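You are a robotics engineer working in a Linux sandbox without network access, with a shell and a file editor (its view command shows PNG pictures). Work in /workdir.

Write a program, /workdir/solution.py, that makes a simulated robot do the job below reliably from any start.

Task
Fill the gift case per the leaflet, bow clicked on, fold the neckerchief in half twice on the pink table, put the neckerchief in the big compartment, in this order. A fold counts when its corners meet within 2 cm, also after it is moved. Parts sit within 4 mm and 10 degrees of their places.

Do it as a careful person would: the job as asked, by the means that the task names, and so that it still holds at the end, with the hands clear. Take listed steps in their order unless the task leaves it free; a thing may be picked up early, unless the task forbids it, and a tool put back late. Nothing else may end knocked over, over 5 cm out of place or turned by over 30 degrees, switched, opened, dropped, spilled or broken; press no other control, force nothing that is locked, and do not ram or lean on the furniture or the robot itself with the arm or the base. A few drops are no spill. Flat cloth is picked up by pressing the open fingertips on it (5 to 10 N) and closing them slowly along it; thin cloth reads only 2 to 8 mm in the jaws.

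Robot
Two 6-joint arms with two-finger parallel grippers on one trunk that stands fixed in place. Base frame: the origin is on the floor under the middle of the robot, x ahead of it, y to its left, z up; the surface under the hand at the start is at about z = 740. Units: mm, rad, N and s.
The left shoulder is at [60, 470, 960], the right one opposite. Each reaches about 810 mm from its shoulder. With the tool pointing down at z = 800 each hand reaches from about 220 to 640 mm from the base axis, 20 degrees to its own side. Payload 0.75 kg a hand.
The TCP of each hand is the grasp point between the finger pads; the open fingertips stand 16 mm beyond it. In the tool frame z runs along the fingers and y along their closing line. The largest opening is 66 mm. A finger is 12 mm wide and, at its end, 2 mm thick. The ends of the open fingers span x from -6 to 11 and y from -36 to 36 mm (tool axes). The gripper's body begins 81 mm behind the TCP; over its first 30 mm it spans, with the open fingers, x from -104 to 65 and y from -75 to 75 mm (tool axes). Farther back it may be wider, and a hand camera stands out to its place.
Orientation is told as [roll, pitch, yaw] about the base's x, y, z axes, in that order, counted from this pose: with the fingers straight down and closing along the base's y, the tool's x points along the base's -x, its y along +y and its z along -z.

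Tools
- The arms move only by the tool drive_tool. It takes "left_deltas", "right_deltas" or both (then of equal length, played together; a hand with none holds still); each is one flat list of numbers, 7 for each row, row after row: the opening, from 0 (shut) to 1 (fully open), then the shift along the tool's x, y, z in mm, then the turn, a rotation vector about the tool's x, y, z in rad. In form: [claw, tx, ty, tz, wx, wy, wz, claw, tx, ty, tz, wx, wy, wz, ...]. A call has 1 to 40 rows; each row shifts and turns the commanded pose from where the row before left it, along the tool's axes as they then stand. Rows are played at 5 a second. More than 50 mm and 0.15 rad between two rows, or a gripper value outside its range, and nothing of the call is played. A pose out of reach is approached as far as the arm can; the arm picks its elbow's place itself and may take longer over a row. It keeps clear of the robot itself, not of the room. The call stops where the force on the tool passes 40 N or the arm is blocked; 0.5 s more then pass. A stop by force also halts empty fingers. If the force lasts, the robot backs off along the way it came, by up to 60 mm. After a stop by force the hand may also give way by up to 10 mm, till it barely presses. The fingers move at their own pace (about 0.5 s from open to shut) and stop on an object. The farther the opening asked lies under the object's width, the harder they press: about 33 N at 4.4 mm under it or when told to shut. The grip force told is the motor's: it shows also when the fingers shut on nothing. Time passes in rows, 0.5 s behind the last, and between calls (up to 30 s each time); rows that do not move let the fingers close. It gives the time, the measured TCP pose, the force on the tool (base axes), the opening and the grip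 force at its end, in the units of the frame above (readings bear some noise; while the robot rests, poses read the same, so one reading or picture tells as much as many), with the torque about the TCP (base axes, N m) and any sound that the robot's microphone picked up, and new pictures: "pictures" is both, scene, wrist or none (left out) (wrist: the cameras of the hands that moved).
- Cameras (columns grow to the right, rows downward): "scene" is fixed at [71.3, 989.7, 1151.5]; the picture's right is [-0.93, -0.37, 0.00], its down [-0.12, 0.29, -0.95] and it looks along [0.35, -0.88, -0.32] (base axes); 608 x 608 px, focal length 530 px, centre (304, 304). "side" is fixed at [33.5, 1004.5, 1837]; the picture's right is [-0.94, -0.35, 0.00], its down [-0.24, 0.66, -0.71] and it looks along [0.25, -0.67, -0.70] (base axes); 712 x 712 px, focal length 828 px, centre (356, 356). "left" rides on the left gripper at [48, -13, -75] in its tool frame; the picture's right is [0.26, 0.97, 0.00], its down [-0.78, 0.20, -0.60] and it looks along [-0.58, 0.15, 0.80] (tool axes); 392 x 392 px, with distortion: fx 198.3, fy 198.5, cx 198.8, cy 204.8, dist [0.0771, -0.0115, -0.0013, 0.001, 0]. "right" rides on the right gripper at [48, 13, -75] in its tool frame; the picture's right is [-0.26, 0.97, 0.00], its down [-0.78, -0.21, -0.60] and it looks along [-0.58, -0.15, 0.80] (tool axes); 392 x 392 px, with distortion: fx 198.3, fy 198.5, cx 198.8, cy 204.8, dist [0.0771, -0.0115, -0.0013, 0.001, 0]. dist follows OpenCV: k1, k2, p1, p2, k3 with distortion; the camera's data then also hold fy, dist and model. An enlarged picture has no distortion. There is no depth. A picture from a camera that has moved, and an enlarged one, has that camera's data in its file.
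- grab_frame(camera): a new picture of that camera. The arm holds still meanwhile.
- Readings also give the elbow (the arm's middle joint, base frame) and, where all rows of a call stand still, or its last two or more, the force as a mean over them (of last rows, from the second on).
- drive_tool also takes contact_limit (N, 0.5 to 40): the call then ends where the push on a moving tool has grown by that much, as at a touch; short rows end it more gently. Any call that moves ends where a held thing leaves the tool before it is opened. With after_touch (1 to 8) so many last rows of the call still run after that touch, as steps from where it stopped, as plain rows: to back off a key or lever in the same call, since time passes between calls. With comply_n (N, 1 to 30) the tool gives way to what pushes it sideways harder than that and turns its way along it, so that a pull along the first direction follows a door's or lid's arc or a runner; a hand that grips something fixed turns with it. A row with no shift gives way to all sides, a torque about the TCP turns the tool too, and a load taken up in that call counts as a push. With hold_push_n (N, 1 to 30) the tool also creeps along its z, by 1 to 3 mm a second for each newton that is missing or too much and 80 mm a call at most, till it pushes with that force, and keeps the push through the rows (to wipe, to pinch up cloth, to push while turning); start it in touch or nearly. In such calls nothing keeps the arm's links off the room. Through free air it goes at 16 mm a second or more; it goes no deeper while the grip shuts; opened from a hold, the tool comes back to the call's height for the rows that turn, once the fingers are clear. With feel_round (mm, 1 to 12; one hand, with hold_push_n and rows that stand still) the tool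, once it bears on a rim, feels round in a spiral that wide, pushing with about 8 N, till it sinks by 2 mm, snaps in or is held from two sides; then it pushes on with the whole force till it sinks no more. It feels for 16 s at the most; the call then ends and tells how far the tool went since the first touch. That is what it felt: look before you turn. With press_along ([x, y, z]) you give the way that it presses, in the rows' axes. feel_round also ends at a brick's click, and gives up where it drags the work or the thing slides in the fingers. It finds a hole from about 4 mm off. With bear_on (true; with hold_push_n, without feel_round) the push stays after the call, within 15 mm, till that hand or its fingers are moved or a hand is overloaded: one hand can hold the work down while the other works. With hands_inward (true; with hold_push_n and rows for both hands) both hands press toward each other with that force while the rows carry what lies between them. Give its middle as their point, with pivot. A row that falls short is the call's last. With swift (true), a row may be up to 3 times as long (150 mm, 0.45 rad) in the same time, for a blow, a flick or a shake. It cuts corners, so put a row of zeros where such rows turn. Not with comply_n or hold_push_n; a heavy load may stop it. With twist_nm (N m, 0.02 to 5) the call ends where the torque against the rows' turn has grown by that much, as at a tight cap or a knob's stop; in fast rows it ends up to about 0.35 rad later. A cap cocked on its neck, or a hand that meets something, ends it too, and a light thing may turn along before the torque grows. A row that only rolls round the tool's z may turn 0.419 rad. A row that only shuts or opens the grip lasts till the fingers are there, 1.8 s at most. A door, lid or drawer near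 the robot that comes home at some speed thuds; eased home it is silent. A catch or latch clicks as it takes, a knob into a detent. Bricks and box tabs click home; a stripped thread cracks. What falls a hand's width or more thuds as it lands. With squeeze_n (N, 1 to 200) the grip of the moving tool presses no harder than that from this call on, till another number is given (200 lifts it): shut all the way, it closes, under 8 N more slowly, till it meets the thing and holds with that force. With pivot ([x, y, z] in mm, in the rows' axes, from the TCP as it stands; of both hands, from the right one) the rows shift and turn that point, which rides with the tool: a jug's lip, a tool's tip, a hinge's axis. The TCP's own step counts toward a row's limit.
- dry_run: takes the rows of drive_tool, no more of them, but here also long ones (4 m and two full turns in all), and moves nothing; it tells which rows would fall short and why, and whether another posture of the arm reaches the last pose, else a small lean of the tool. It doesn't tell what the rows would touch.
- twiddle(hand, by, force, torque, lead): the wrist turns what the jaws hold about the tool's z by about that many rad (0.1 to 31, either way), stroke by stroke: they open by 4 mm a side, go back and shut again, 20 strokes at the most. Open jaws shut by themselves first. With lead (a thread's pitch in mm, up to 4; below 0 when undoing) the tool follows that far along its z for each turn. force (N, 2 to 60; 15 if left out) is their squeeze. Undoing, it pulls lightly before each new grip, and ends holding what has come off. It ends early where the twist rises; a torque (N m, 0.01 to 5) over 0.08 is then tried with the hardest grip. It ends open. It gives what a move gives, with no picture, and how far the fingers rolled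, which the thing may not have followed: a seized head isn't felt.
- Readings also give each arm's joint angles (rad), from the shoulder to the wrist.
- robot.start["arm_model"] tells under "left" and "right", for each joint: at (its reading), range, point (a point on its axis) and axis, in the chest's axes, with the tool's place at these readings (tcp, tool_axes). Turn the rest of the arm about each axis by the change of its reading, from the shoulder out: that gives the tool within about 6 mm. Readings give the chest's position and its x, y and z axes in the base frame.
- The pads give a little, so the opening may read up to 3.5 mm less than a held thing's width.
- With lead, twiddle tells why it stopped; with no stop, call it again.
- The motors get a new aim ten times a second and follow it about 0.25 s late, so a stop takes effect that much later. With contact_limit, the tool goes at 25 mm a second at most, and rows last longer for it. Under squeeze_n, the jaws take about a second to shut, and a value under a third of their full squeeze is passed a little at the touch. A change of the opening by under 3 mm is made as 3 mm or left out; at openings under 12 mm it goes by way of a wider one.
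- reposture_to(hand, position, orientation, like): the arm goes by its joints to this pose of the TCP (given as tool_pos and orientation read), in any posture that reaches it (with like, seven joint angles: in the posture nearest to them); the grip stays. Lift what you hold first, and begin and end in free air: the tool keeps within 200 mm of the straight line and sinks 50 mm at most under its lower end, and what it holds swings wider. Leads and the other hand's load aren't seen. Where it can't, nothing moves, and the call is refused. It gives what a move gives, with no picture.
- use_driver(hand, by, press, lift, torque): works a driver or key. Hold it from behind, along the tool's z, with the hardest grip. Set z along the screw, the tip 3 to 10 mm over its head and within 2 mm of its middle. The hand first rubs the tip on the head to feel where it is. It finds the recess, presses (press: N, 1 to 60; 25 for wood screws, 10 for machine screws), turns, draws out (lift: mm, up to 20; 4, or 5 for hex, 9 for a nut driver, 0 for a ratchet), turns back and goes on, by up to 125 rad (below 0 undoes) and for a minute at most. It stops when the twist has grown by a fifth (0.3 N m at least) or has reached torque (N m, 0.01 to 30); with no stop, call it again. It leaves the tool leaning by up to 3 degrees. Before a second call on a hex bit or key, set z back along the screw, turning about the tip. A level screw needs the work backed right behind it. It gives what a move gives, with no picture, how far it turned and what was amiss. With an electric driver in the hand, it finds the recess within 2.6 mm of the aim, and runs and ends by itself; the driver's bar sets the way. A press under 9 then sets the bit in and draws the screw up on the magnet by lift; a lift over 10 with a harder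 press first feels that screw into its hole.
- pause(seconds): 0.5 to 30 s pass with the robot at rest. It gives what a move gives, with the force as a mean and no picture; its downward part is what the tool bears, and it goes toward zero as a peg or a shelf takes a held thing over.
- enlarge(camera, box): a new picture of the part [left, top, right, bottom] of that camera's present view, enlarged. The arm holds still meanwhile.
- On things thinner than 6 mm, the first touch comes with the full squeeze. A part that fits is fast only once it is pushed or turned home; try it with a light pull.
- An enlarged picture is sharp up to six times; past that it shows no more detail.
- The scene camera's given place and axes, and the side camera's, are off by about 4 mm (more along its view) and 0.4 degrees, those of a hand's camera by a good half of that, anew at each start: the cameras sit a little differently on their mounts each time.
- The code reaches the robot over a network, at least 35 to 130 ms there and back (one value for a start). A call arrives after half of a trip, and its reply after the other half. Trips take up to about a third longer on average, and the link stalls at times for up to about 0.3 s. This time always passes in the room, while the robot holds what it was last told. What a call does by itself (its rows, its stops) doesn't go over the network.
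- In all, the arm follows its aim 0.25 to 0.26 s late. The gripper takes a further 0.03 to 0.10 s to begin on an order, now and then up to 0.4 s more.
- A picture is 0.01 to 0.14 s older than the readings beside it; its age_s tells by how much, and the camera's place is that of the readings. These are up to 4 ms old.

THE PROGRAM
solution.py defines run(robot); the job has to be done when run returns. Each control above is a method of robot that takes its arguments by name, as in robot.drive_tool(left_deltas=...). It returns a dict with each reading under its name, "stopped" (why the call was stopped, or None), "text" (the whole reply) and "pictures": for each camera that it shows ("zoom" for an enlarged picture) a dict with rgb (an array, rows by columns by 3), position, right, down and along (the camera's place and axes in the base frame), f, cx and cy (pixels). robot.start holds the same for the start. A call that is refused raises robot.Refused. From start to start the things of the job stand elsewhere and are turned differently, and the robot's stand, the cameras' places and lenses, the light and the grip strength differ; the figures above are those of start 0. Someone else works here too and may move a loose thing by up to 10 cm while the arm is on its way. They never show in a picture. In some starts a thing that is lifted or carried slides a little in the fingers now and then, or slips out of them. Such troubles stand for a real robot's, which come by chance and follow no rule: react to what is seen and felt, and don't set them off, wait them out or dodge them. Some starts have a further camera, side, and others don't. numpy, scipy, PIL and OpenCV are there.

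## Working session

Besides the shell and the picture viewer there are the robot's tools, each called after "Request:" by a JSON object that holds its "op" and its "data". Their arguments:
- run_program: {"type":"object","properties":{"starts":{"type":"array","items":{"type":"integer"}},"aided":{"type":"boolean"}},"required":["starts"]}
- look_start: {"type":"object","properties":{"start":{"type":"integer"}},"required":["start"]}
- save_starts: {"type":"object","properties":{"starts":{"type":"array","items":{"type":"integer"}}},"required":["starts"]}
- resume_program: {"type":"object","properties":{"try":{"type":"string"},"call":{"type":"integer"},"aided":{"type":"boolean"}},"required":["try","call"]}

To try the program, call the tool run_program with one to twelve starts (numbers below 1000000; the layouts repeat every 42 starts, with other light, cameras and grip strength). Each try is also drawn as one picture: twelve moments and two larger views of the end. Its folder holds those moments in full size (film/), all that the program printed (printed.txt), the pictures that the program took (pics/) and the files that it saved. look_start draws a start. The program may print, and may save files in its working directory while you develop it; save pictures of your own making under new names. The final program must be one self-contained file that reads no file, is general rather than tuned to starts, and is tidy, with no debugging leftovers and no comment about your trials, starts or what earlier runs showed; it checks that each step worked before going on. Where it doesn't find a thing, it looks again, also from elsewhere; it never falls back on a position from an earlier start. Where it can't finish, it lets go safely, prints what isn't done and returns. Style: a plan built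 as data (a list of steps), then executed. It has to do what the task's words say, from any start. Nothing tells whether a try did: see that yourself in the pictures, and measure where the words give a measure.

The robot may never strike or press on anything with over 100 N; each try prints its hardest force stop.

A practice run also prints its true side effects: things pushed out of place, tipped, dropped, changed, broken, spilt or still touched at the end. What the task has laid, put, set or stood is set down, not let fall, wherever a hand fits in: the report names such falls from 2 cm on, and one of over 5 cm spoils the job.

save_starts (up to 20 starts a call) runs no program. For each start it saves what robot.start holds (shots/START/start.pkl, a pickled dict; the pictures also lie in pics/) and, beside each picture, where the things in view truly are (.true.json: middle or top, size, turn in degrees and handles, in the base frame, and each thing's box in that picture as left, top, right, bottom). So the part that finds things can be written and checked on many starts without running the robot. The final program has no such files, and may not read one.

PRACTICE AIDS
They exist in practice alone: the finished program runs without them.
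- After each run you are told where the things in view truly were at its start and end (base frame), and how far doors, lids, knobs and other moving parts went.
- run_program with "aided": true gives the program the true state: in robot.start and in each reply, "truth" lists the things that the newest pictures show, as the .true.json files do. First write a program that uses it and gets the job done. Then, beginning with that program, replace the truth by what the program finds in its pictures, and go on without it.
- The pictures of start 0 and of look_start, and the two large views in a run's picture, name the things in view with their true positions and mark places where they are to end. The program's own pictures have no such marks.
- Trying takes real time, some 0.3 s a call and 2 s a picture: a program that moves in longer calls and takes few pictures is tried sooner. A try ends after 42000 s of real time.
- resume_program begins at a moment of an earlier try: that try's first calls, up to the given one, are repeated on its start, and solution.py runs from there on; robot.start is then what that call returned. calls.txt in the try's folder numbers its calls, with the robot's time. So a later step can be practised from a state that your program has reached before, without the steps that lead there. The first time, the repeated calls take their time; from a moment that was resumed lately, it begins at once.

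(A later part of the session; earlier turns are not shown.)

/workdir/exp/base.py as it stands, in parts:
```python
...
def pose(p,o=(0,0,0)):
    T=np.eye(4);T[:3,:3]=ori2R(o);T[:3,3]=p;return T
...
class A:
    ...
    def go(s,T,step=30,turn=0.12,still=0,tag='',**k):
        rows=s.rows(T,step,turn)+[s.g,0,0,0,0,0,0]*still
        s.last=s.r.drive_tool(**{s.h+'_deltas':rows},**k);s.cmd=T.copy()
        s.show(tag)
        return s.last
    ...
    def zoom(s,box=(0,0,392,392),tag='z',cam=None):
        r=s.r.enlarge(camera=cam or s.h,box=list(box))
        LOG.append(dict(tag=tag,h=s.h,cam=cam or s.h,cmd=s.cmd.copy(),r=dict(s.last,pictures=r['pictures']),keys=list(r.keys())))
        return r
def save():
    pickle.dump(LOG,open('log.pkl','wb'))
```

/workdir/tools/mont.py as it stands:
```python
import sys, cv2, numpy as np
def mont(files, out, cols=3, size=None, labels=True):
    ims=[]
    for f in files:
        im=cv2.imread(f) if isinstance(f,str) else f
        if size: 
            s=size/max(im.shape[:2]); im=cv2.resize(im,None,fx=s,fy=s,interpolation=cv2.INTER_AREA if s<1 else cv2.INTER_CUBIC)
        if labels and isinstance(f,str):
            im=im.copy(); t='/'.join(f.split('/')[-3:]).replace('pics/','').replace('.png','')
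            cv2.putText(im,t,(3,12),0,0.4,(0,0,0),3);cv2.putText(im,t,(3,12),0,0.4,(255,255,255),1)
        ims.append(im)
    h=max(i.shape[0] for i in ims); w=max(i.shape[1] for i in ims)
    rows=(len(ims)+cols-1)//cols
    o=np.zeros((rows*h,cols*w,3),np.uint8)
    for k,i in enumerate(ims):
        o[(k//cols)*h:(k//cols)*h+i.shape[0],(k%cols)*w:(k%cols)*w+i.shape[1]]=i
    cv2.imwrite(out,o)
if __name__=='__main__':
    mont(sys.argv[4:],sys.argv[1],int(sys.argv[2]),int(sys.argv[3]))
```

```bash
cd /workdir; d=$(ls -d runs/* | tail -1); echo $d; cat $d/printed.txt | cut -c1-330; ls $d $d/pics | tr '\n' ' '
```

```text
runs/003_start1
 t 3.0 cmd [ 330. -380. 1000.] err [ 1.3  3.3 -1.6] [ 0.57  0.63 -0.23] F [3.5, 1.0, 0.8] [-0.03, 0.0, -0.01] op 66.0 None
time_s: 3.0
left_tool_pos: [349.1, 229.1, 1036.5]
left_orientation: [0.009, 0.01, -0.002]
left_ft_force: [-0.1, 0.3, 0.6]
left_torque: [0.01, 0.05, 0.02]
left_opening: 66.0
left_finger_force: 0.0
left_joint angles: [0.695, 0.068, 0.0, 1.567, 0.0, 1.522, 0.691]
left_elbow: [121.1, 419.0, 1254.9]
right_tool_pos: [331.3, -376.7, 998.4]
right_orientation: [0.01, 0.011, -0.004]
right_ft_force: [3.5, 1.0, 0.8]
right_torque: [-0.03, 0.0, -0.01]
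right_opening: 66.0
right_finger_force: 0.0
right_joint angles: [0.323, -0.209, 0.0, 2.007, 0.014, 1.351, 0.321]
right_elbow: [56.0, -470.9, 1266.2]
right joints allow a turn about the tool's z of: [2.618, -3.316]
chest position: [-0.0, 0.1, 960.0]
chest axes: [[1.0, 0.0, 0.0], [0.0, 1.0, 0.0], [0.0, 0.0, 1.0]]
still t 3.7 cmd [ 349.1  229.1 1036.5] err [0. 0. 0.] [0. 0. 0.] F [1.0, 0.0, -0.3] [0.02, 0.06, 0.0] op 66.0 None
still t 4.5 cmd [ 349.1  229.1 1036.5] err [0. 0. 0.] [0. 0. 0.] F [-0.1, 1.0, -0.1] [-0.01, 0.04, 0.0] op 66.0 None
 t 6.4 cmd [340.  60. 950.] err [-3.2  5.3  0.8] [ 0.52  0.23 -0.06] F [-3.2, 3.5, -0.3] [-0.01, 0.01, -0.01] op 66.0 None
still t 7.2 cmd [340.  60. 950.] err [-2.7  4.6  0.7] [ 0.4   0.11 -0.06] F [-2.0, 3.3, 0.3] [-0.05, 0.03, 0.0] op 66.0 None
still t 7.9 cmd [340.  60. 950.] err [-2.7  4.6  0.7] [ 0.4   0.11 -0.06] F [-3.2, 3.6, -0.4] [-0.03, 0.01, -0.01] op 66.0 None
still t 8.7 cmd [340.  60. 950.] err [-2.7  4.6  0.7] [ 0.4   0.11 -0.06] F [-2.3, 3.5, -0.8] [-0.05, 0.0, -0.01] op 66.0 None
dict_keys(['stopped', 'text', '1.06 times; it has an f, cx and cy of its own', 'truth', 'pictures']) 1.06 times; it has an f, cx and cy of its own {'position': array([ 291. ,   51. , 1024.3]), 'right': array([-0.2532,  0.9674,  0.0099]), 'down': array([0.7776, 0.1973, 0.5969]), 'along': array([ 0.5755,  0.1589, -0.8022]), 'f': 2
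dict_keys(['stopped', 'text', 'taken', 'truth', 'pictures']) taken {'position': array([ 291. ,   51. , 1024.3]), 'right': array([-0.2532,  0.9674,  0.0099]), 'down': array([0.7776, 0.1973, 0.5969]), 'along': array([ 0.5755,  0.1589, -0.8022]), 'f': 198.3, 'cx': 198.8, 'cy': 204.8, 'fy': 198.5, 'dist': array([ 0.0771, -0.0115, -0
step t 9.5 cmd [341.  60. 950.] err [-2.6  2.9  0.5] [ 0.29 -0.   -0.11] F [-2.7, 3.6, 0.0] [-0.06, -0.03, 0.03] op 66.0 None
step t 10.2 cmd [342.  60. 950.] err [-3.   2.3  1.3] [ 0.29 -0.   -0.11] F [-2.2, 2.9, -1.3] [-0.09, -0.08, 0.0] op 66.0 None
step t 10.9 cmd [343.  60. 950.] err [-2.4  2.3  0.9] [0.29 0.   0.  ] F [-3.2, 4.0, -1.3] [-0.17, -0.04, 0.0] op 66.0 None
step t 11.7 cmd [344.  60. 950.] err [-2.4  1.3  0.5] [0.29 0.   0.  ] F [-1.8, 3.6, -1.1] [-0.11, -0.07, 0.01] op 66.0 None
step t 12.4 cmd [345.  60. 950.] err [-2.9  1.4  0.2] [0.29 0.   0.11] F [-3.2, 3.3, -1.6] [-0.1, -0.01, -0.01] op 66.0 None
step t 13.2 cmd [346.  60. 950.] err [-2.8  1.1  0.1] [0.29 0.   0.11] F [-2.1, 3.2, -0.9] [-0.12, -0.02, 0.01] op 66.0 None
step t 14.1 cmd [345.  60. 950.] err [-1.4  0.7  0.5] [0.29 0.   0.11] F [-1.8, 2.5, -0.2] [-0.05, -0.01, 0.04] op 66.0 None
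step t 14.8 cmd [344.  60. 950.] err [-0.4  0.7  0.5] [0.29 0.   0.11] F [-1.6, 3.8, -0.7] [-0.08, 0.0, -0.02] op 66.0 None
step t 15.5 cmd [343.  60. 950.] err [0.6 0.8 0.5] [0.29 0.   0.11] F [-0.4, 1.8, -0.6] [0.03, 0.0, 0.03] op 66.0 None
step t 16.3 cmd [342.  60. 950.] err [0.7 0.  0.8] [0.29 0.   0.  ] F [-0.2, 0.4, -1.0] [-0.05, 0.01, 0.01] op 66.0 None
step t 17.0 cmd [341.  60. 950.] err [ 1.5 -0.1  0.8] [0.29 0.   0.  ] F [0.4, -0.6, -0.1] [0.01, 0.09, 0.02] op 66.0 None
step t 17.7 cmd [340.  60. 950.] err [ 2.5 -0.1  0.8] [0.29 0.   0.  ] F [-0.4, -0.1, 0.0] [0.03, 0.02, 0.0] op 66.0 None
step t 18.5 cmd [340.  61. 950.] err [ 1.4 -1.2 -0.1] [ 0.4   0.11 -0.  ] F [1.6, -1.1, 1.0] [0.05, 0.11, 0.0] op 66.0 None
step t 19.2 cmd [340.  62. 950.] err [ 0.4 -0.9 -2.6] [ 0.69  0.29 -0.  ] F [2.4, -2.2, 1.2] [0.1, 0.09, 0.02] op 66.0 None
step t 20.0 cmd [340.  63. 950.] err [ 0.4 -1.8 -2.7] [ 0.69  0.29 -0.  ] F [1.4, -3.2, 1.3] [0.07, 0.06, 0.02] op 66.0 None
step t 20.7 cmd [340.  64. 950.] err [-0.3 -1.9 -4.2] [ 0.92  0.4  -0.  ] F [1.4, -3.7, 0.8] [0.09, 0.07, 0.05] op 66.0 None
step t 21.4 cmd [340.  65. 950.] err [-0.6 -2.4 -5.6] [ 1.03  0.4  -0.  ] F [2.4, -4.1, 0.8] [0.09, 0.08, 0.01] op 66.0 None
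step t 22.2 cmd [340.  66. 950.] err [-0.8 -2.  -8.1] [1.09 0.63 0.11] F [3.6, -3.6, -0.2] [0.07, 0.08, 0.05] op 66.0 None
step t 22.9 cmd [340.  65. 950.] err [-0.8 -1.  -8.1] [1.09 0.63 0.11] F [0.8, -1.9, -1.5] [-0.02, -0.01, 0.01] op 66.0 None
step t 23.7 cmd [340.  64. 950.] err [-0.7  0.  -8.1] [1.09 0.63 0.11] F [-0.5, 0.1, -0.6] [-0.1, -0.03, 0.0] op 66.0 None
step t 24.4 cmd [340.  63. 950.] err [-0.2  0.5 -7.2] [0.97 0.46 0.11] F [-1.7, 0.3, -1.3] [-0.11, 0.0, -0.01] op 66.0 None
step t 25.1 cmd [340.  62. 950.] err [ 0.6  0.4 -4.5] [0.8  0.29 0.11] F [-2.2, 2.6, -1.0] [-0.11, -0.03, 0.0] op 66.0 None
step t 25.9 cmd [340.  61. 950.] err [ 0.6  1.4 -4.2] [0.8  0.29 0.11] F [-1.4, 1.8, -1.2] [-0.11, -0.04, 0.03] op 66.0 None
step t 26.6 cmd [340.  60. 950.] err [ 1.5  0.7 -0.6] [0.52 0.12 0.11] F [-1.3, 3.0, -1.0] [-0.06, -0.02, 0.01] op 66.0 None
step t 27.4 cmd [340.  60. 951.] err [ 1.3  0.7 -1.6] [0.52 0.12 0.11] F [-1.6, 4.5, -0.9] [-0.1, -0.04, 0.04] op 66.0 None
step t 28.1 cmd [340.  60. 952.] err [ 1.2  0.9 -2.6] [0.52 0.23 0.11] F [-1.7, 1.7, -0.9] [-0.1, -0.05, 0.01] op 66.0 None
step t 28.8 cmd [340.  60. 953.] err [ 1.2  0.7 -3. ] [0.57 0.23 0.11] F [-1.9, 2.8, -1.1] [-0.12, -0.06, -0.02] op 66.0 None
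step t 29.6 cmd [340.  60. 954.] err [ 1.8  0.3 -2. ] [0.52 0.12 0.11] F [-2.1, 2.9, -1.1] [-0.07, -0.05, -0.02] op 66.0 None
step t 30.3 cmd [340.  60. 955.] err [ 1.7  0.4 -3. ] [0.52 0.23 0.11] F [-1.0, 0.8, 0.0] [-0.09, -0.05, 0.0] op 66.0 None
step t 31.1 cmd [340.  60. 956.] err [ 1.2  0.9 -4.1] [0.69 0.29 0.11] F [-0.3, 1.7, -0.2] [-0.08, -0.02, -0.01] op 66.0 None
step t 31.8 cmd [340.  60. 955.] err [ 1.1  0.8 -3.1] [ 0.69  0.29 -0.  ] F [0.5, 1.8, 0.3] [-0.04, -0.03, 0.01] op 66.0 None
step t 32.5 cmd [340.  60. 954.] err [ 1.1  0.8 -2.1] [ 0.69  0.17 -0.  ] F [1.7, -1.8, -0.1] [0.08, 0.07, 0.0] op 66.0 None
step t 33.3 cmd [340.  60. 953.] err [ 0.9  0.6 -2.1] [ 0.63  0.17 -0.  ] F [2.0, -1.7, 0.6] [0.08, 0.06, -0.01] op 66.0 None
step t 34.0 cmd [340.  60. 952.] err [ 1.1  0.3 -1.1] [ 0.52  0.17 -0.  ] F [0.3, -2.3, 1.1] [0.1, 0.05, -0.01] op 66.0 None
step t 34.8 cmd [340.  60. 951.] err [ 1.1  0.3 -0.1] [ 0.52  0.17 -0.  ] F [0.5, -2.4, 1.0] [0.07, 0.06, -0.01] op 66.0 None
step t 35.5 cmd [340.  60. 950.] err [ 1.3  0.1 -0.2] [0.52 0.12 0.11] F [1.5, -2.8, 1.1] [0.08, 0.1, 0.02] op 66.0 None
 t 36.9 cmd [330.  45. 850.] err [ 3.1 -1.3  3.8] [ 0.   -0.17  0.  ] F [1.1, -0.2, 1.8] [0.06, 0.07, 0.01] op 66.0 None
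 t 40.3 cmd [338.  45. 850.] err [0.4 0.  0.9] [ 0.11 -0.11  0.06] F [-3.1, 4.2, 0.4] [-0.07, -0.06, -0.01] op 66.0 None
 t 42.0 cmd [338. -50. 840.] err [2.8 0.1 0.9] [ 0.29 -0.17 -0.17] F [-3.9, 6.4, 0.5] [-0.06, -0.04, 0.01] op 66.0 None
 t 43.5 cmd [290.  45. 840.] err [-0.7  0.5 -8.4] [ 1.26  0.17 -0.23] F [2.3, -4.6, -2.3] [0.11, 0.06, 0.03] op 66.0 None
 t 45.8 cmd [555.  45. 850.] err [-69.4   0.8   1.1] [-0.23 -0.69  0.17] F [-1.5, 1.3, 0.1] [-0.07, -0.1, 0.01] op 66.0 None
 t 46.6 cmd [555. -20. 850.] err [-71.   66.6  -2.3] [ 0.29 -0.29  0.06] F [-2.0, 1.8, 0.8] [-0.09, -0.1, 0.02] op 66.0 None
37.01511907577515
runs/003_start1: calls.txt film film.png log.pkl pics printed.txt solution.py  runs/003_start1/pics: 000_left.json 000_left.png 000_right.json 000_right.png 000_scene.json 000_scene.png 000_side.json 000_side.png 004_left.json 004_left.png 009_zoom.json 009_zoom.png 010_left.json 010_left.png 052_left.json 052_left.png 053_zoom.json 053_zoom.png 054_zoom.json 054_zoom.png 055_left.json 055_left.png 057_zoom.json 057_zoom.png 058_left.json 058_left.png 059_zoom.json 059_zoom.png 060_zoom.json 060_zoom.png 061_left.json 061_left.png 062_zoom.json 062_zoom.png 063_zoom.json 063_zoom.png 064_left.json 064_left.png 066_zoom.json 066_zoom.png 067_zoom.json 067_zoom.png 068_left.json 068_left.png 069_zoom.json 069_zoom.png 070_zoom.json 070_zoom.png 
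```

```bash
cd /workdir && d=runs/003_start1/pics; python3 tools/mont.py tmp/a.png 4 448 $d/009_zoom.png $d/052_left.png $d/053_zoom.png $d/054_zoom.png $d/057_zoom.png $d/059_zoom.png $d/060_zoom.png $d/062_zoom.png $d/063_zoom.png $d/066_zoom.png $d/067_zoom.png $d/010_left.png; cat $d/009_zoom.json $d/054_zoom.json; python3 -c "
import cv2;print(cv2.imread('$d/009_zoom.png').shape)
import pickle;L=pickle.load(open('runs/003_start1/log.pkl','rb'))
print(L[-3]['r']['text'])"
```

```text
{"position": [291.0, 51.0, 1024.3], "right": [-0.2532, 0.9674, 0.0099], "down": [0.7776, 0.1973, 0.5969], "along": [0.5755, 0.1589, -0.8022], "f": 209.9, "cx": 199.0, "cy": 203.3, "age_s": 0.038}{"position": [286.1, 30.5, 927.0], "right": [-0.2554, 0.9668, 0.0011], "down": [0.7736, 0.2037, 0.6], "along": [0.5799, 0.1541, -0.8], "f": 403.7, "cx": 201.6, "cy": 391.7, "age_s": 0.043}(392, 392, 3)
time_s: 46.6
left_tool_pos: [484.0, 46.6, 847.7]
left_orientation: [0.005, 0.005, -1.569]
left_ft_force: [-2.0, 1.8, 0.8]
left_torque: [-0.09, -0.1, 0.02]
left_opening: 66.0
left_finger_force: 0.0
left_joint angles: [0.787, 1.21, 0.0, 0.239, -0.007, 1.695, -0.784]
left_elbow: [273.1, 255.9, 1011.1]
left hand out of reach, approached as far as the arm can: row 1 (row 1: joint 2 at its end (1 is at the shoulder); short by 23.0 mm and 0.0 rad)
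right_tool_pos: [331.0, -376.6, 998.3]
right_orientation: [0.01, 0.011, -0.002]
right_ft_force: [3.0, 1.8, 1.1]
right_torque: [0.03, 0.02, -0.02]
right_opening: 66.0
right_finger_force: 0.1
right_joint angles: [0.323, -0.209, 0.0, 2.009, 0.014, 1.349, 0.321]
right_elbow: [56.0, -470.9, 1266.2]
left joints allow a turn about the tool's z of: [2.269, -3.84]
chest position: [-0.0, 0.1, 960.0]
chest axes: [[1.0, 0.0, 0.0], [0.0, 1.0, 0.0], [0.0, 0.0, 1.0]]
```

View /workdir/tmp/a.png

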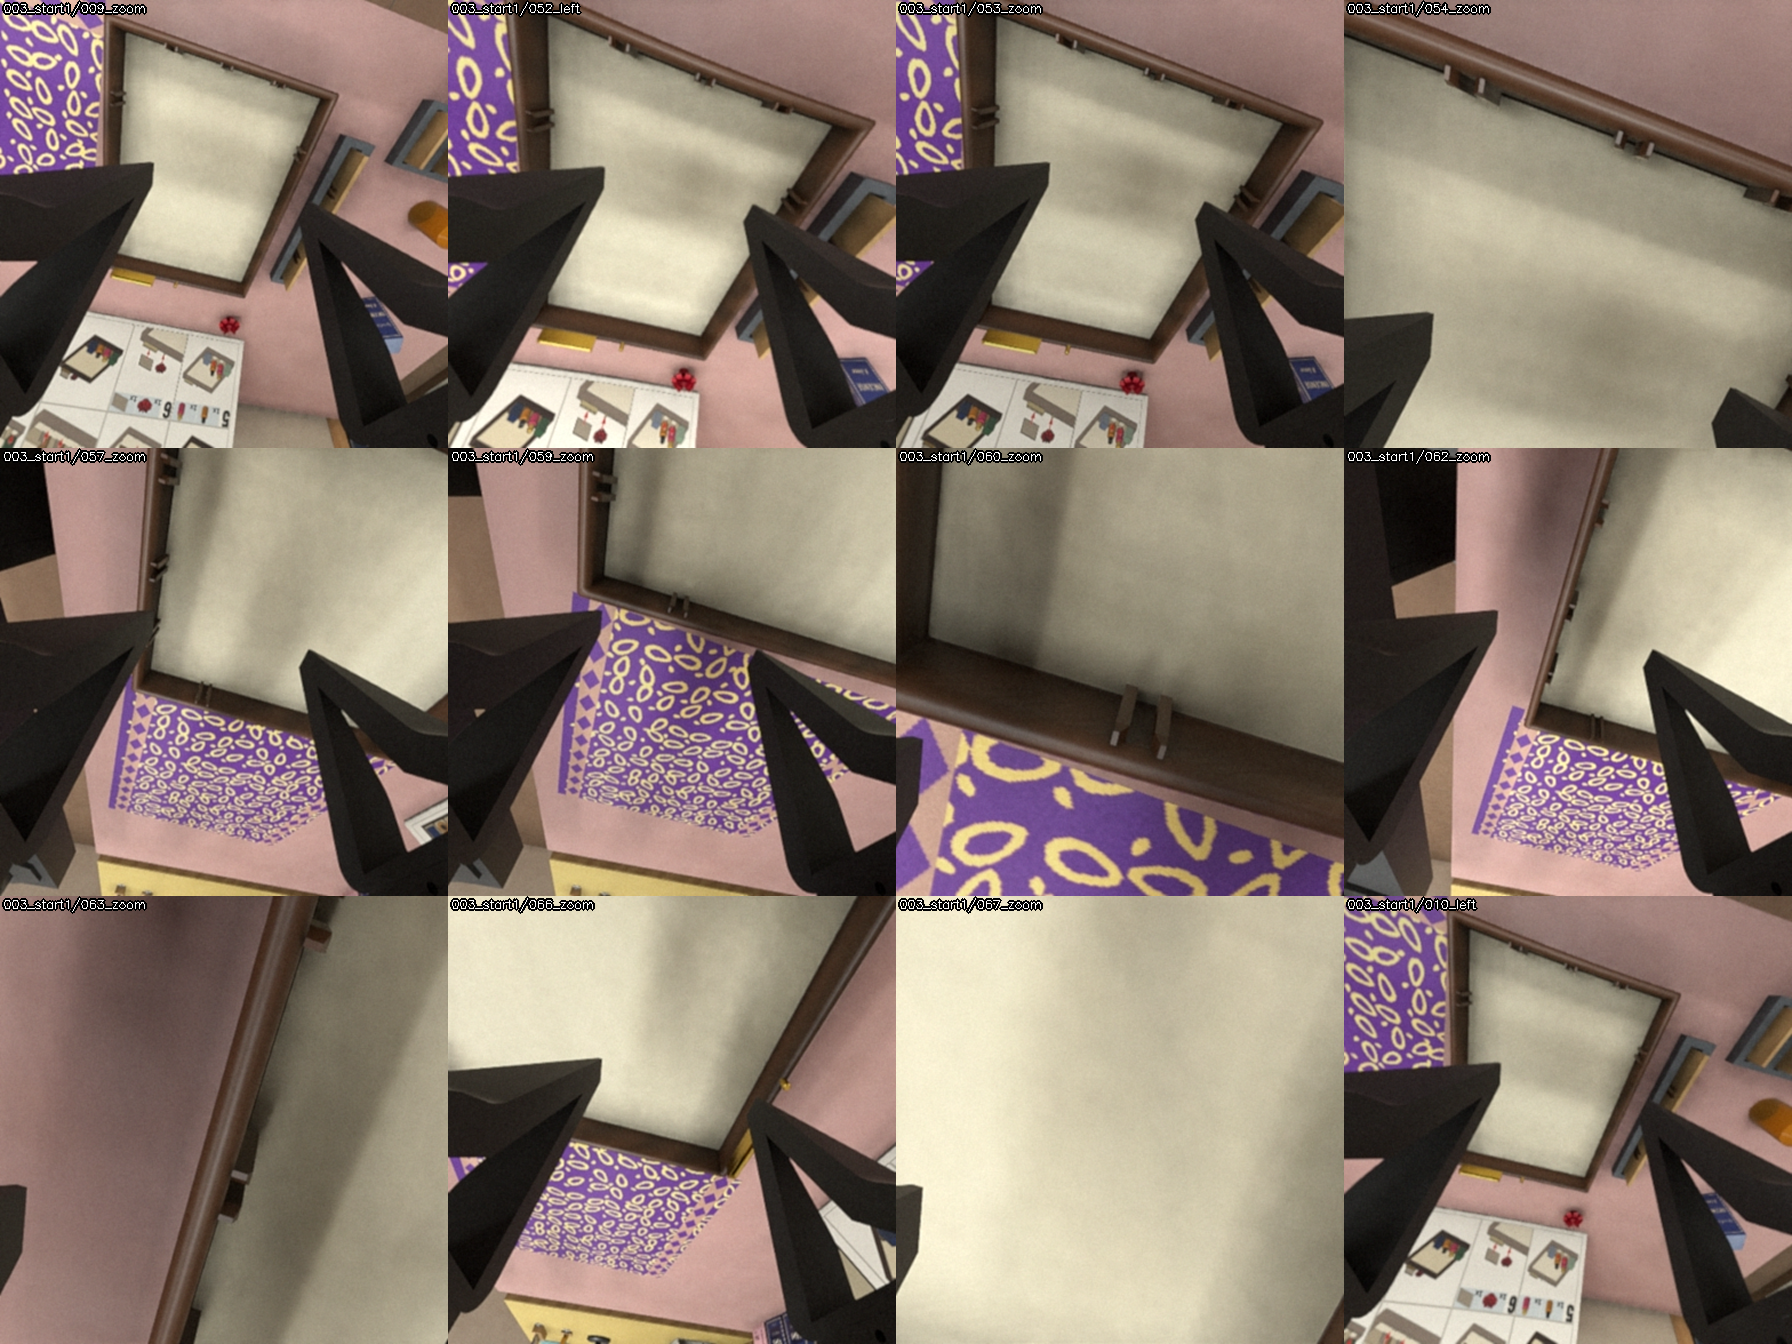

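```bash
cd /workdir && cat exp/base.py > solution.py; cat >> solution.py <<'EOF'
def proj(c,P):
    d=np.array(P,float)-c['position'];z=d@c['along']
    return np.array([c['cx']+c['f']*d@c['right']/z,c['cy']+c['f']*d@c['down']/z]),z
def run(robot):
    L=A(robot,'left');R=A(robot,'right')
    cy=[t for t in robot.start['truth'] if t['name']=='gift case'][0]['centre'][1]
    R.go(pose([400,cy-100,950],(0,-0.7,0)))
    R.zoom((60,0,330,270),'leaf')
    R.go(pose([330,-450,1100]));L.go(pose([330,560,1100]))
    for cam in ('scene','side'):
        c=robot.start['pictures'][cam];W=c['rgb'].shape[0]
        for tag,P,r in [('case',[415,cy,760],190),('pin',[557,cy-30,780],60),('near',[300,cy,760],110),('rack',[285,cy+270,760],90),('lrack',[415,cy+157,760],120)]:
            u,z=proj(c,P);h=max(r*c['f']/z,W/14)
            u=np.clip(u,h,W-h)
            L.zoom([int(u[0]-h),int(u[1]-h),int(u[0]-h)+int(2*h),int(u[1]-h)+int(2*h)],tag,cam)
    save()
EOF
```

```text
(no output)
```

Request:
{"op": "run_program", "data": {"starts": [1,5,6,11,17], "aided": true}}

```text
start 1: the program ran to its end; ended at 9 s after 14 calls; force stops 0; side effects: none; picture: runs/004_start1/film.png
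truly, at the start (base frame, mm): long divider middle [415.0, 202.0, 765.0], turned 0.0 degrees; short divider middle [285.0, 333.0, 765.0], turned -90.0 degrees; short divider middle [285.0, 297.0, 765.0], turned -90.0 degrees; short divider middle [285.0, 261.0, 765.0], turned -90.0 degrees; greeting card middle [285.0, 369.0, 767.0], turned 0.0 degrees; soap box middle [642.0, 387.0, 779.0], turned -51.0 degrees; rose water bottle middle [327.0, 462.0, 785.0], turned -22.0 degrees; amber oil bottle middle [364.0, 338.0, 785.0], turned 147.0 degrees; incense box middle [543.0, 365.0, 779.0], turned -153.0 degrees; red bow middle [650.0, 154.0, 752.0], turned 178.0 degrees; neckerchief middle [415.0, -256.0, 740.0], its own corners [[257.0, -75.0, 740.0], [234.0, -414.0, 740.0], [573.0, -437.0, 740.0], [596.0, -98.0, 740.0]], 100% lying open; pink table top [580.0, -70.0, 740.0], turned -90.0 degrees; big compartment top [447.0, 45.0, 746.0], turned -90.0 degrees; gift case middle [415.0, 45.0, 765.0], turned -90.0 degrees
truly, at the end (base frame, mm): long divider middle [415.0, 202.0, 765.0], turned 0.0 degrees; short divider middle [285.0, 333.0, 765.0], turned -90.0 degrees; short divider middle [285.0, 297.0, 765.0], turned -90.0 degrees; short divider middle [285.0, 261.0, 765.0], turned -90.0 degrees; greeting card middle [285.0, 369.0, 767.0], turned 0.0 degrees; soap box middle [642.0, 387.0, 779.0], turned -51.0 degrees; rose water bottle middle [327.0, 462.0, 785.0], turned -22.0 degrees; amber oil bottle middle [364.0, 338.0, 785.0], turned 147.0 degrees; incense box middle [543.0, 365.0, 779.0], turned -153.0 degrees; red bow middle [650.0, 154.0, 752.0], turned 178.0 degrees; neckerchief middle [415.0, -256.0, 740.0], its own corners [[257.0, -75.0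, 740.0], [234.0, -414.0, 740.0], [573.0, -437.0, 740.0], [596.0, -98.0, 740.0]], 100% lying open; pink table top [580.0, -70.0, 740.0], turned -90.0 degrees; big compartment top [447.0, 45.0, 746.0], turned -90.0 degrees
 t 1.8 cmd [400. -55. 950.] err [ 1.8 -2.  -7. ] [-0.62  0.92 -0.34] F [2.9, 4.9, -0.6] [-0.05, 0.03, -0.07] op 66.0 None
 t 5.4 cmd [ 330. -450. 1100.] err [ 0.2 -2.1 -7.6] [ 0.8   0.28 -0.29] F [-0.4, -0.3, -1.1] [-0.02, -0.09, -0.03] op 66.0 None
 t 8.3 cmd [ 330.  560. 1100.] err [-4.5 -0.4 -3.4] [-0.57 -0.    0.23] F [-2.5, -2.0, -2.0] [0.04, -0.06, 0.02] op 66.0 None

start 5: the program ran to its end; ended at 9 s after 14 calls; force stops 0; side effects: none; picture: runs/004_start5/film.png
truly, at the start (base frame, mm): long divider middle [415.0, 202.0, 765.0], turned 0.0 degrees; short divider middle [285.0, 333.0, 765.0], turned -90.0 degrees; short divider middle [285.0, 297.0, 765.0], turned -90.0 degrees; short divider middle [285.0, 261.0, 765.0], turned -90.0 degrees; greeting card middle [285.0, 369.0, 767.0], turned 0.0 degrees; soap box middle [672.0, 214.0, 779.0], turned 159.0 degrees; rose water bottle middle [521.0, 252.0, 785.0], turned 88.0 degrees; amber oil bottle middle [565.0, 422.0, 785.0], turned -13.0 degrees; incense box middle [579.0, 353.0, 779.0], turned 22.0 degrees; red bow middle [337.0, 464.0, 752.0], turned 40.0 degrees; neckerchief middle [432.0, -327.0, 740.0], its own corners [[268.0, -151.0, 740.0], [256.0, -491.0, 740.0], [596.0, -503.0, 740.0], [608.0, -163.0, 740.0]], 100% lying open; pink table top [580.0, -70.0, 740.0], turned -90.0 degrees; big compartment top [447.0, 45.0, 746.0], turned -90.0 degrees; gift case middle [415.0, 45.0, 765.0], turned -90.0 degrees
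truly, at the end (base frame, mm): long divider middle [415.0, 202.0, 765.0], turned 0.0 degrees; short divider middle [285.0, 333.0, 765.0], turned -90.0 degrees; short divider middle [285.0, 297.0, 765.0], turned -90.0 degrees; short divider middle [285.0, 261.0, 765.0], turned -90.0 degrees; greeting card middle [285.0, 369.0, 767.0], turned 0.0 degrees; soap box middle [672.0, 214.0, 779.0], turned 159.0 degrees; rose water bottle middle [521.0, 252.0, 785.0], turned 88.0 degrees; amber oil bottle middle [565.0, 422.0, 785.0], turned -13.0 degrees; incense box middle [579.0, 353.0, 779.0], turned 22.0 degrees; red bow middle [337.0, 464.0, 752.0], turned 40.0 degrees; neckerchief middle [432.0, -327.0, 740.0], its own corners [[268.0, -151.0, 740.0], [256.0, -491.0, 740.0], [596.0, -503.0, 740.0], [608.0, -163.0, 740.0]], 100% lying open; pink table top [580.0, -70.0, 740.0], turned -90.0 degrees; big compartment top [447.0, 45.0, 746.0], turned -90.0 degrees
 t 1.8 cmd [400. -55. 950.] err [-2.   1.1  6.7] [ 0.62  0.4  -0.4 ] F [-0.1, 1.1, 0.6] [-0.04, 0.08, -0.04] op 66.0 None
 t 5.5 cmd [ 330. -450. 1100.] err [ 0.5 -0.1 -6.8] [ 0.92  0.63 -0.01] F [-0.8, -0.2, -1.3] [-0.03, -0.11, -0.04] op 66.0 None
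 t 8.1 cmd [ 330.  560. 1100.] err [-0.4  1.  -7.4] [-0.92  0.8   0.01] F [0.6, -0.4, -2.3] [0.03, -0.06, 0.01] op 66.0 None

start 6: the program ran to its end; ended at 10 s after 14 calls; force stops 0; side effects: none; picture: runs/004_start6/film.png
truly, at the start (base frame, mm): long divider middle [415.0, 202.0, 765.0], turned 0.0 degrees; short divider middle [285.0, 333.0, 765.0], turned -90.0 degrees; short divider middle [285.0, 297.0, 765.0], turned -90.0 degrees; short divider middle [285.0, 261.0, 765.0], turned -90.0 degrees; greeting card middle [285.0, 369.0, 767.0], turned 0.0 degrees; soap box middle [480.0, 416.0, 779.0], turned 10.0 degrees; rose water bottle middle [722.0, 339.0, 785.0], turned 175.0 degrees; amber oil bottle middle [609.0, 175.0, 785.0], turned -69.0 degrees; incense box middle [618.0, 265.0, 779.0], turned 105.0 degrees; red bow middle [475.0, 271.0, 752.0], turned -138.0 degrees; neckerchief middle [437.0, -290.0, 740.0], its own corners [[325.0, -77.0, 740.0], [224.0, -402.0, 740.0], [549.0, -503.0, 740.0], [650.0, -178.0, 740.0]], 100% lying open; pink table top [580.0, -70.0, 740.0], turned -90.0 degrees; big compartment top [447.0, 45.0, 746.0], turned -90.0 degrees; gift case middle [415.0, 45.0, 765.0], turned -90.0 degrees
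truly, at the end (base frame, mm): long divider middle [415.0, 202.0, 765.0], turned 0.0 degrees; short divider middle [285.0, 333.0, 765.0], turned -90.0 degrees; short divider middle [285.0, 297.0, 765.0], turned -90.0 degrees; short divider middle [285.0, 261.0, 765.0], turned -90.0 degrees; greeting card middle [285.0, 369.0, 767.0], turned 0.0 degrees; soap box middle [480.0, 416.0, 779.0], turned 10.0 degrees; rose water bottle middle [722.0, 339.0, 785.0], turned 175.0 degrees; amber oil bottle middle [609.0, 175.0, 785.0], turned -69.0 degrees; incense box middle [618.0, 265.0, 779.0], turned 105.0 degrees; red bow middle [475.0, 271.0, 752.0], turned -138.0 degrees; neckerchief middle [437.0, -290.0, 740.0], its own corners [[325.0, -77.0, 740.0], [224.0, -402.0, 740.0], [549.0, -503.0, 740.0], [650.0, -178.0, 740.0]], 100% lying open; big compartment top [447.0, 45.0, 746.0], turned -90.0 degrees
 t 1.9 cmd [400. -55. 950.] err [-2.8 -1.6  5.4] [ 0.53  0.4  -0.13] F [-0.4, 0.1, 1.9] [-0.05, 0.06, -0.09] op 66.1 None
 t 5.9 cmd [ 330. -450. 1100.] err [-0.7  2.2 -5.4] [0.92 0.23 0.11] F [-1.4, -0.3, -2.4] [0.0, -0.09, 0.0] op 66.1 None
 t 8.7 cmd [ 330.  560. 1100.] err [-5.2  0.4 -0.9] [-0.8   0.17  0.12] F [-2.5, -0.2, -3.1] [0.04, -0.11, 0.01] op 66.1 None

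start 11: the program ran to its end; ended at 9 s after 14 calls; force stops 0; side effects: none; picture: runs/004_start11/film.png
truly, at the start (base frame, mm): long divider middle [415.0, 202.0, 765.0], turned 0.0 degrees; short divider middle [285.0, 333.0, 765.0], turned -90.0 degrees; short divider middle [285.0, 297.0, 765.0], turned -90.0 degrees; short divider middle [285.0, 261.0, 765.0], turned -90.0 degrees; greeting card middle [285.0, 369.0, 767.0], turned 0.0 degrees; soap box middle [551.0, 257.0, 779.0], turned 176.0 degrees; rose water bottle middle [300.0, 423.0, 785.0], turned -16.0 degrees; amber oil bottle middle [443.0, 290.0, 785.0], turned -166.0 degrees; incense box middle [514.0, 453.0, 779.0], turned 153.0 degrees; red bow middle [519.0, 362.0, 752.0], turned -11.0 degrees; neckerchief middle [414.0, -343.0, 740.0], its own corners [[303.0, -130.0, 740.0], [201.0, -454.0, 740.0], [525.0, -556.0, 740.0], [627.0, -232.0, 740.0]], 100% lying open; pink table top [580.0, -70.0, 740.0], turned -90.0 degrees; big compartment top [447.0, 45.0, 746.0], turned -90.0 degrees; gift case middle [415.0, 45.0, 765.0], turned -90.0 degrees; gift case leaflet middle [750.0, 93.0, 873.0], turned -73.0 degrees
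truly, at the end (base frame, mm): long divider middle [415.0, 202.0, 765.0], turned 0.0 degrees; short divider middle [285.0, 333.0, 765.0], turned -90.0 degrees; short divider middle [285.0, 297.0, 765.0], turned -90.0 degrees; short divider middle [285.0, 261.0, 765.0], turned -90.0 degrees; greeting card middle [285.0, 369.0, 767.0], turned 0.0 degrees; soap box middle [551.0, 257.0, 779.0], turned 176.0 degrees; rose water bottle middle [300.0, 423.0, 785.0], turned -16.0 degrees; amber oil bottle middle [443.0, 290.0, 785.0], turned -166.0 degrees; incense box middle [514.0, 453.0, 779.0], turned 153.0 degrees; red bow middle [519.0, 362.0, 752.0], turned -11.0 degrees; neckerchief middle [414.0, -343.0, 740.0], its own corners [[303.0, -130.0, 740.0], [201.0, -454.0, 740.0], [525.0, -556.0, 740.0], [627.0, -232.0, 740.0]], 100% lying open; pink table top [580.0, -70.0, 740.0], turned -90.0 degrees; big compartment top [447.0, 45.0, 746.0], turned -90.0 degrees
 t 1.8 cmd [400. -55. 950.] err [ 0.4  0.3 -3.3] [-0.48  0.4  -0.52] F [1.7, 4.2, 0.3] [-0.05, 0.04, -0.04] op 66.0 None
 t 5.4 cmd [ 330. -450. 1100.] err [ 1.1  0.1 -6. ] [ 0.92  0.4  -0.4 ] F [-0.1, -0.5, -2.3] [-0.03, -0.13, 0.01] op 66.0 None
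 t 8.0 cmd [ 330.  560. 1100.] err [ 1.5  1.1 -6.6] [-0.69  0.8   0.35] F [-0.3, -0.2, -2.3] [0.05, -0.1, 0.02] op 66.0 None

start 17: the program ran to its end; ended at 9 s after 14 calls; force stops 0; side effects: none; picture: runs/004_start17/film.png
truly, at the start (base frame, mm): long divider middle [415.0, 202.0, 765.0], turned 0.0 degrees; short divider middle [285.0, 333.0, 765.0], turned -90.0 degrees; short divider middle [285.0, 297.0, 765.0], turned -90.0 degrees; short divider middle [285.0, 261.0, 765.0], turned -90.0 degrees; greeting card middle [285.0, 369.0, 767.0], turned 0.0 degrees; soap box middle [437.0, 489.0, 779.0], turned 96.0 degrees; rose water bottle middle [450.0, 307.0, 785.0], turned -84.0 degrees; amber oil bottle middle [458.0, 409.0, 785.0], turned 64.0 degrees; incense box middle [650.0, 324.0, 779.0], turned 66.0 degrees; red bow middle [556.0, 283.0, 752.0], turned -3.0 degrees; neckerchief middle [465.0, -291.0, 740.0], its own corners [[280.0, -138.0, 740.0], [313.0, -476.0, 740.0], [651.0, -443.0, 740.0], [618.0, -106.0, 743.0]], 100% lying open; pink table top [580.0, -70.0, 740.0], turned -90.0 degrees; big compartment top [447.0, 45.0, 746.0], turned -90.0 degrees; gift case middle [415.0, 45.0, 765.0], turned -90.0 degrees; gift case leaflet middle [695.0, -72.0, 873.0], turned -89.0 degrees
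truly, at the end (base frame, mm): long divider middle [415.0, 202.0, 765.0], turned 0.0 degrees; short divider middle [285.0, 333.0, 765.0], turned -90.0 degrees; short divider middle [285.0, 297.0, 765.0], turned -90.0 degrees; short divider middle [285.0, 261.0, 765.0], turned -90.0 degrees; greeting card middle [285.0, 369.0, 767.0], turned 0.0 degrees; soap box middle [437.0, 489.0, 779.0], turned 96.0 degrees; rose water bottle middle [450.0, 307.0, 785.0], turned -84.0 degrees; amber oil bottle middle [458.0, 409.0, 785.0], turned 64.0 degrees; incense box middle [650.0, 324.0, 779.0], turned 66.0 degrees; red bow middle [556.0, 283.0, 752.0], turned -3.0 degrees; neckerchief middle [465.0, -291.0, 740.0], its own corners [[280.0, -138.0, 740.0], [313.0, -476.0, 740.0], [651.0, -443.0, 740.0], [618.0, -106.0, 743.0]], 100% lying open; pink table top [580.0, -70.0, 740.0], turned -90.0 degrees; big compartment top [447.0, 45.0, 746.0], turned -90.0 degrees
 t 1.8 cmd [400. -55. 950.] err [ 0.2 -0.3 -4.9] [-0.53  0.69 -0.44] F [3.0, 3.6, -0.4] [0.0, 0.05, -0.04] op 66.1 None
 t 5.4 cmd [ 330. -450. 1100.] err [-2.7 -1.  -4.8] [ 0.8   0.29 -0.17] F [-1.8, -0.7, -0.9] [-0.04, -0.05, -0.01] op 66.1 None
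 t 8.2 cmd [ 330.  560. 1100.] err [-2.7 -1.3 -4. ] [-0.69  0.29  0.12] F [-1.7, -1.1, -2.7] [0.05, -0.1, 0.05] op 66.1 None
```

```bash
cd /workdir && ls runs/004_start1/pics | grep png | tr '\n' ' '; python3 - <<'EOF'
import pickle,sys,cv2
sys.path.insert(0,'tools');from mont import mont
ims=[];i2=[]
for s in (1,5,6,11,17):
    L=pickle.load(open(f'runs/004_start{s}/log.pkl','rb'))
    for e in L:
        if e['tag']=='leaf': ims.append(e['r']['pictures']['zoom']['rgb'][::-1,::-1,::-1].copy())
        if e['tag']=='pin' and (e['cam']=='side' or s in(1,5)): i2.append(e['r']['pictures']['zoom']['rgb'][...,::-1].copy())
mont(ims+i2,'tmp/a.png',4,450)
EOF
```

```text
000_left.png 000_right.png 000_scene.png 000_side.png 002_zoom.png 006_zoom.png 007_zoom.png 008_zoom.png 009_zoom.png 010_zoom.png 011_zoom.png 012_zoom.png 013_zoom.png 014_zoom.png 015_zoom.png 
```

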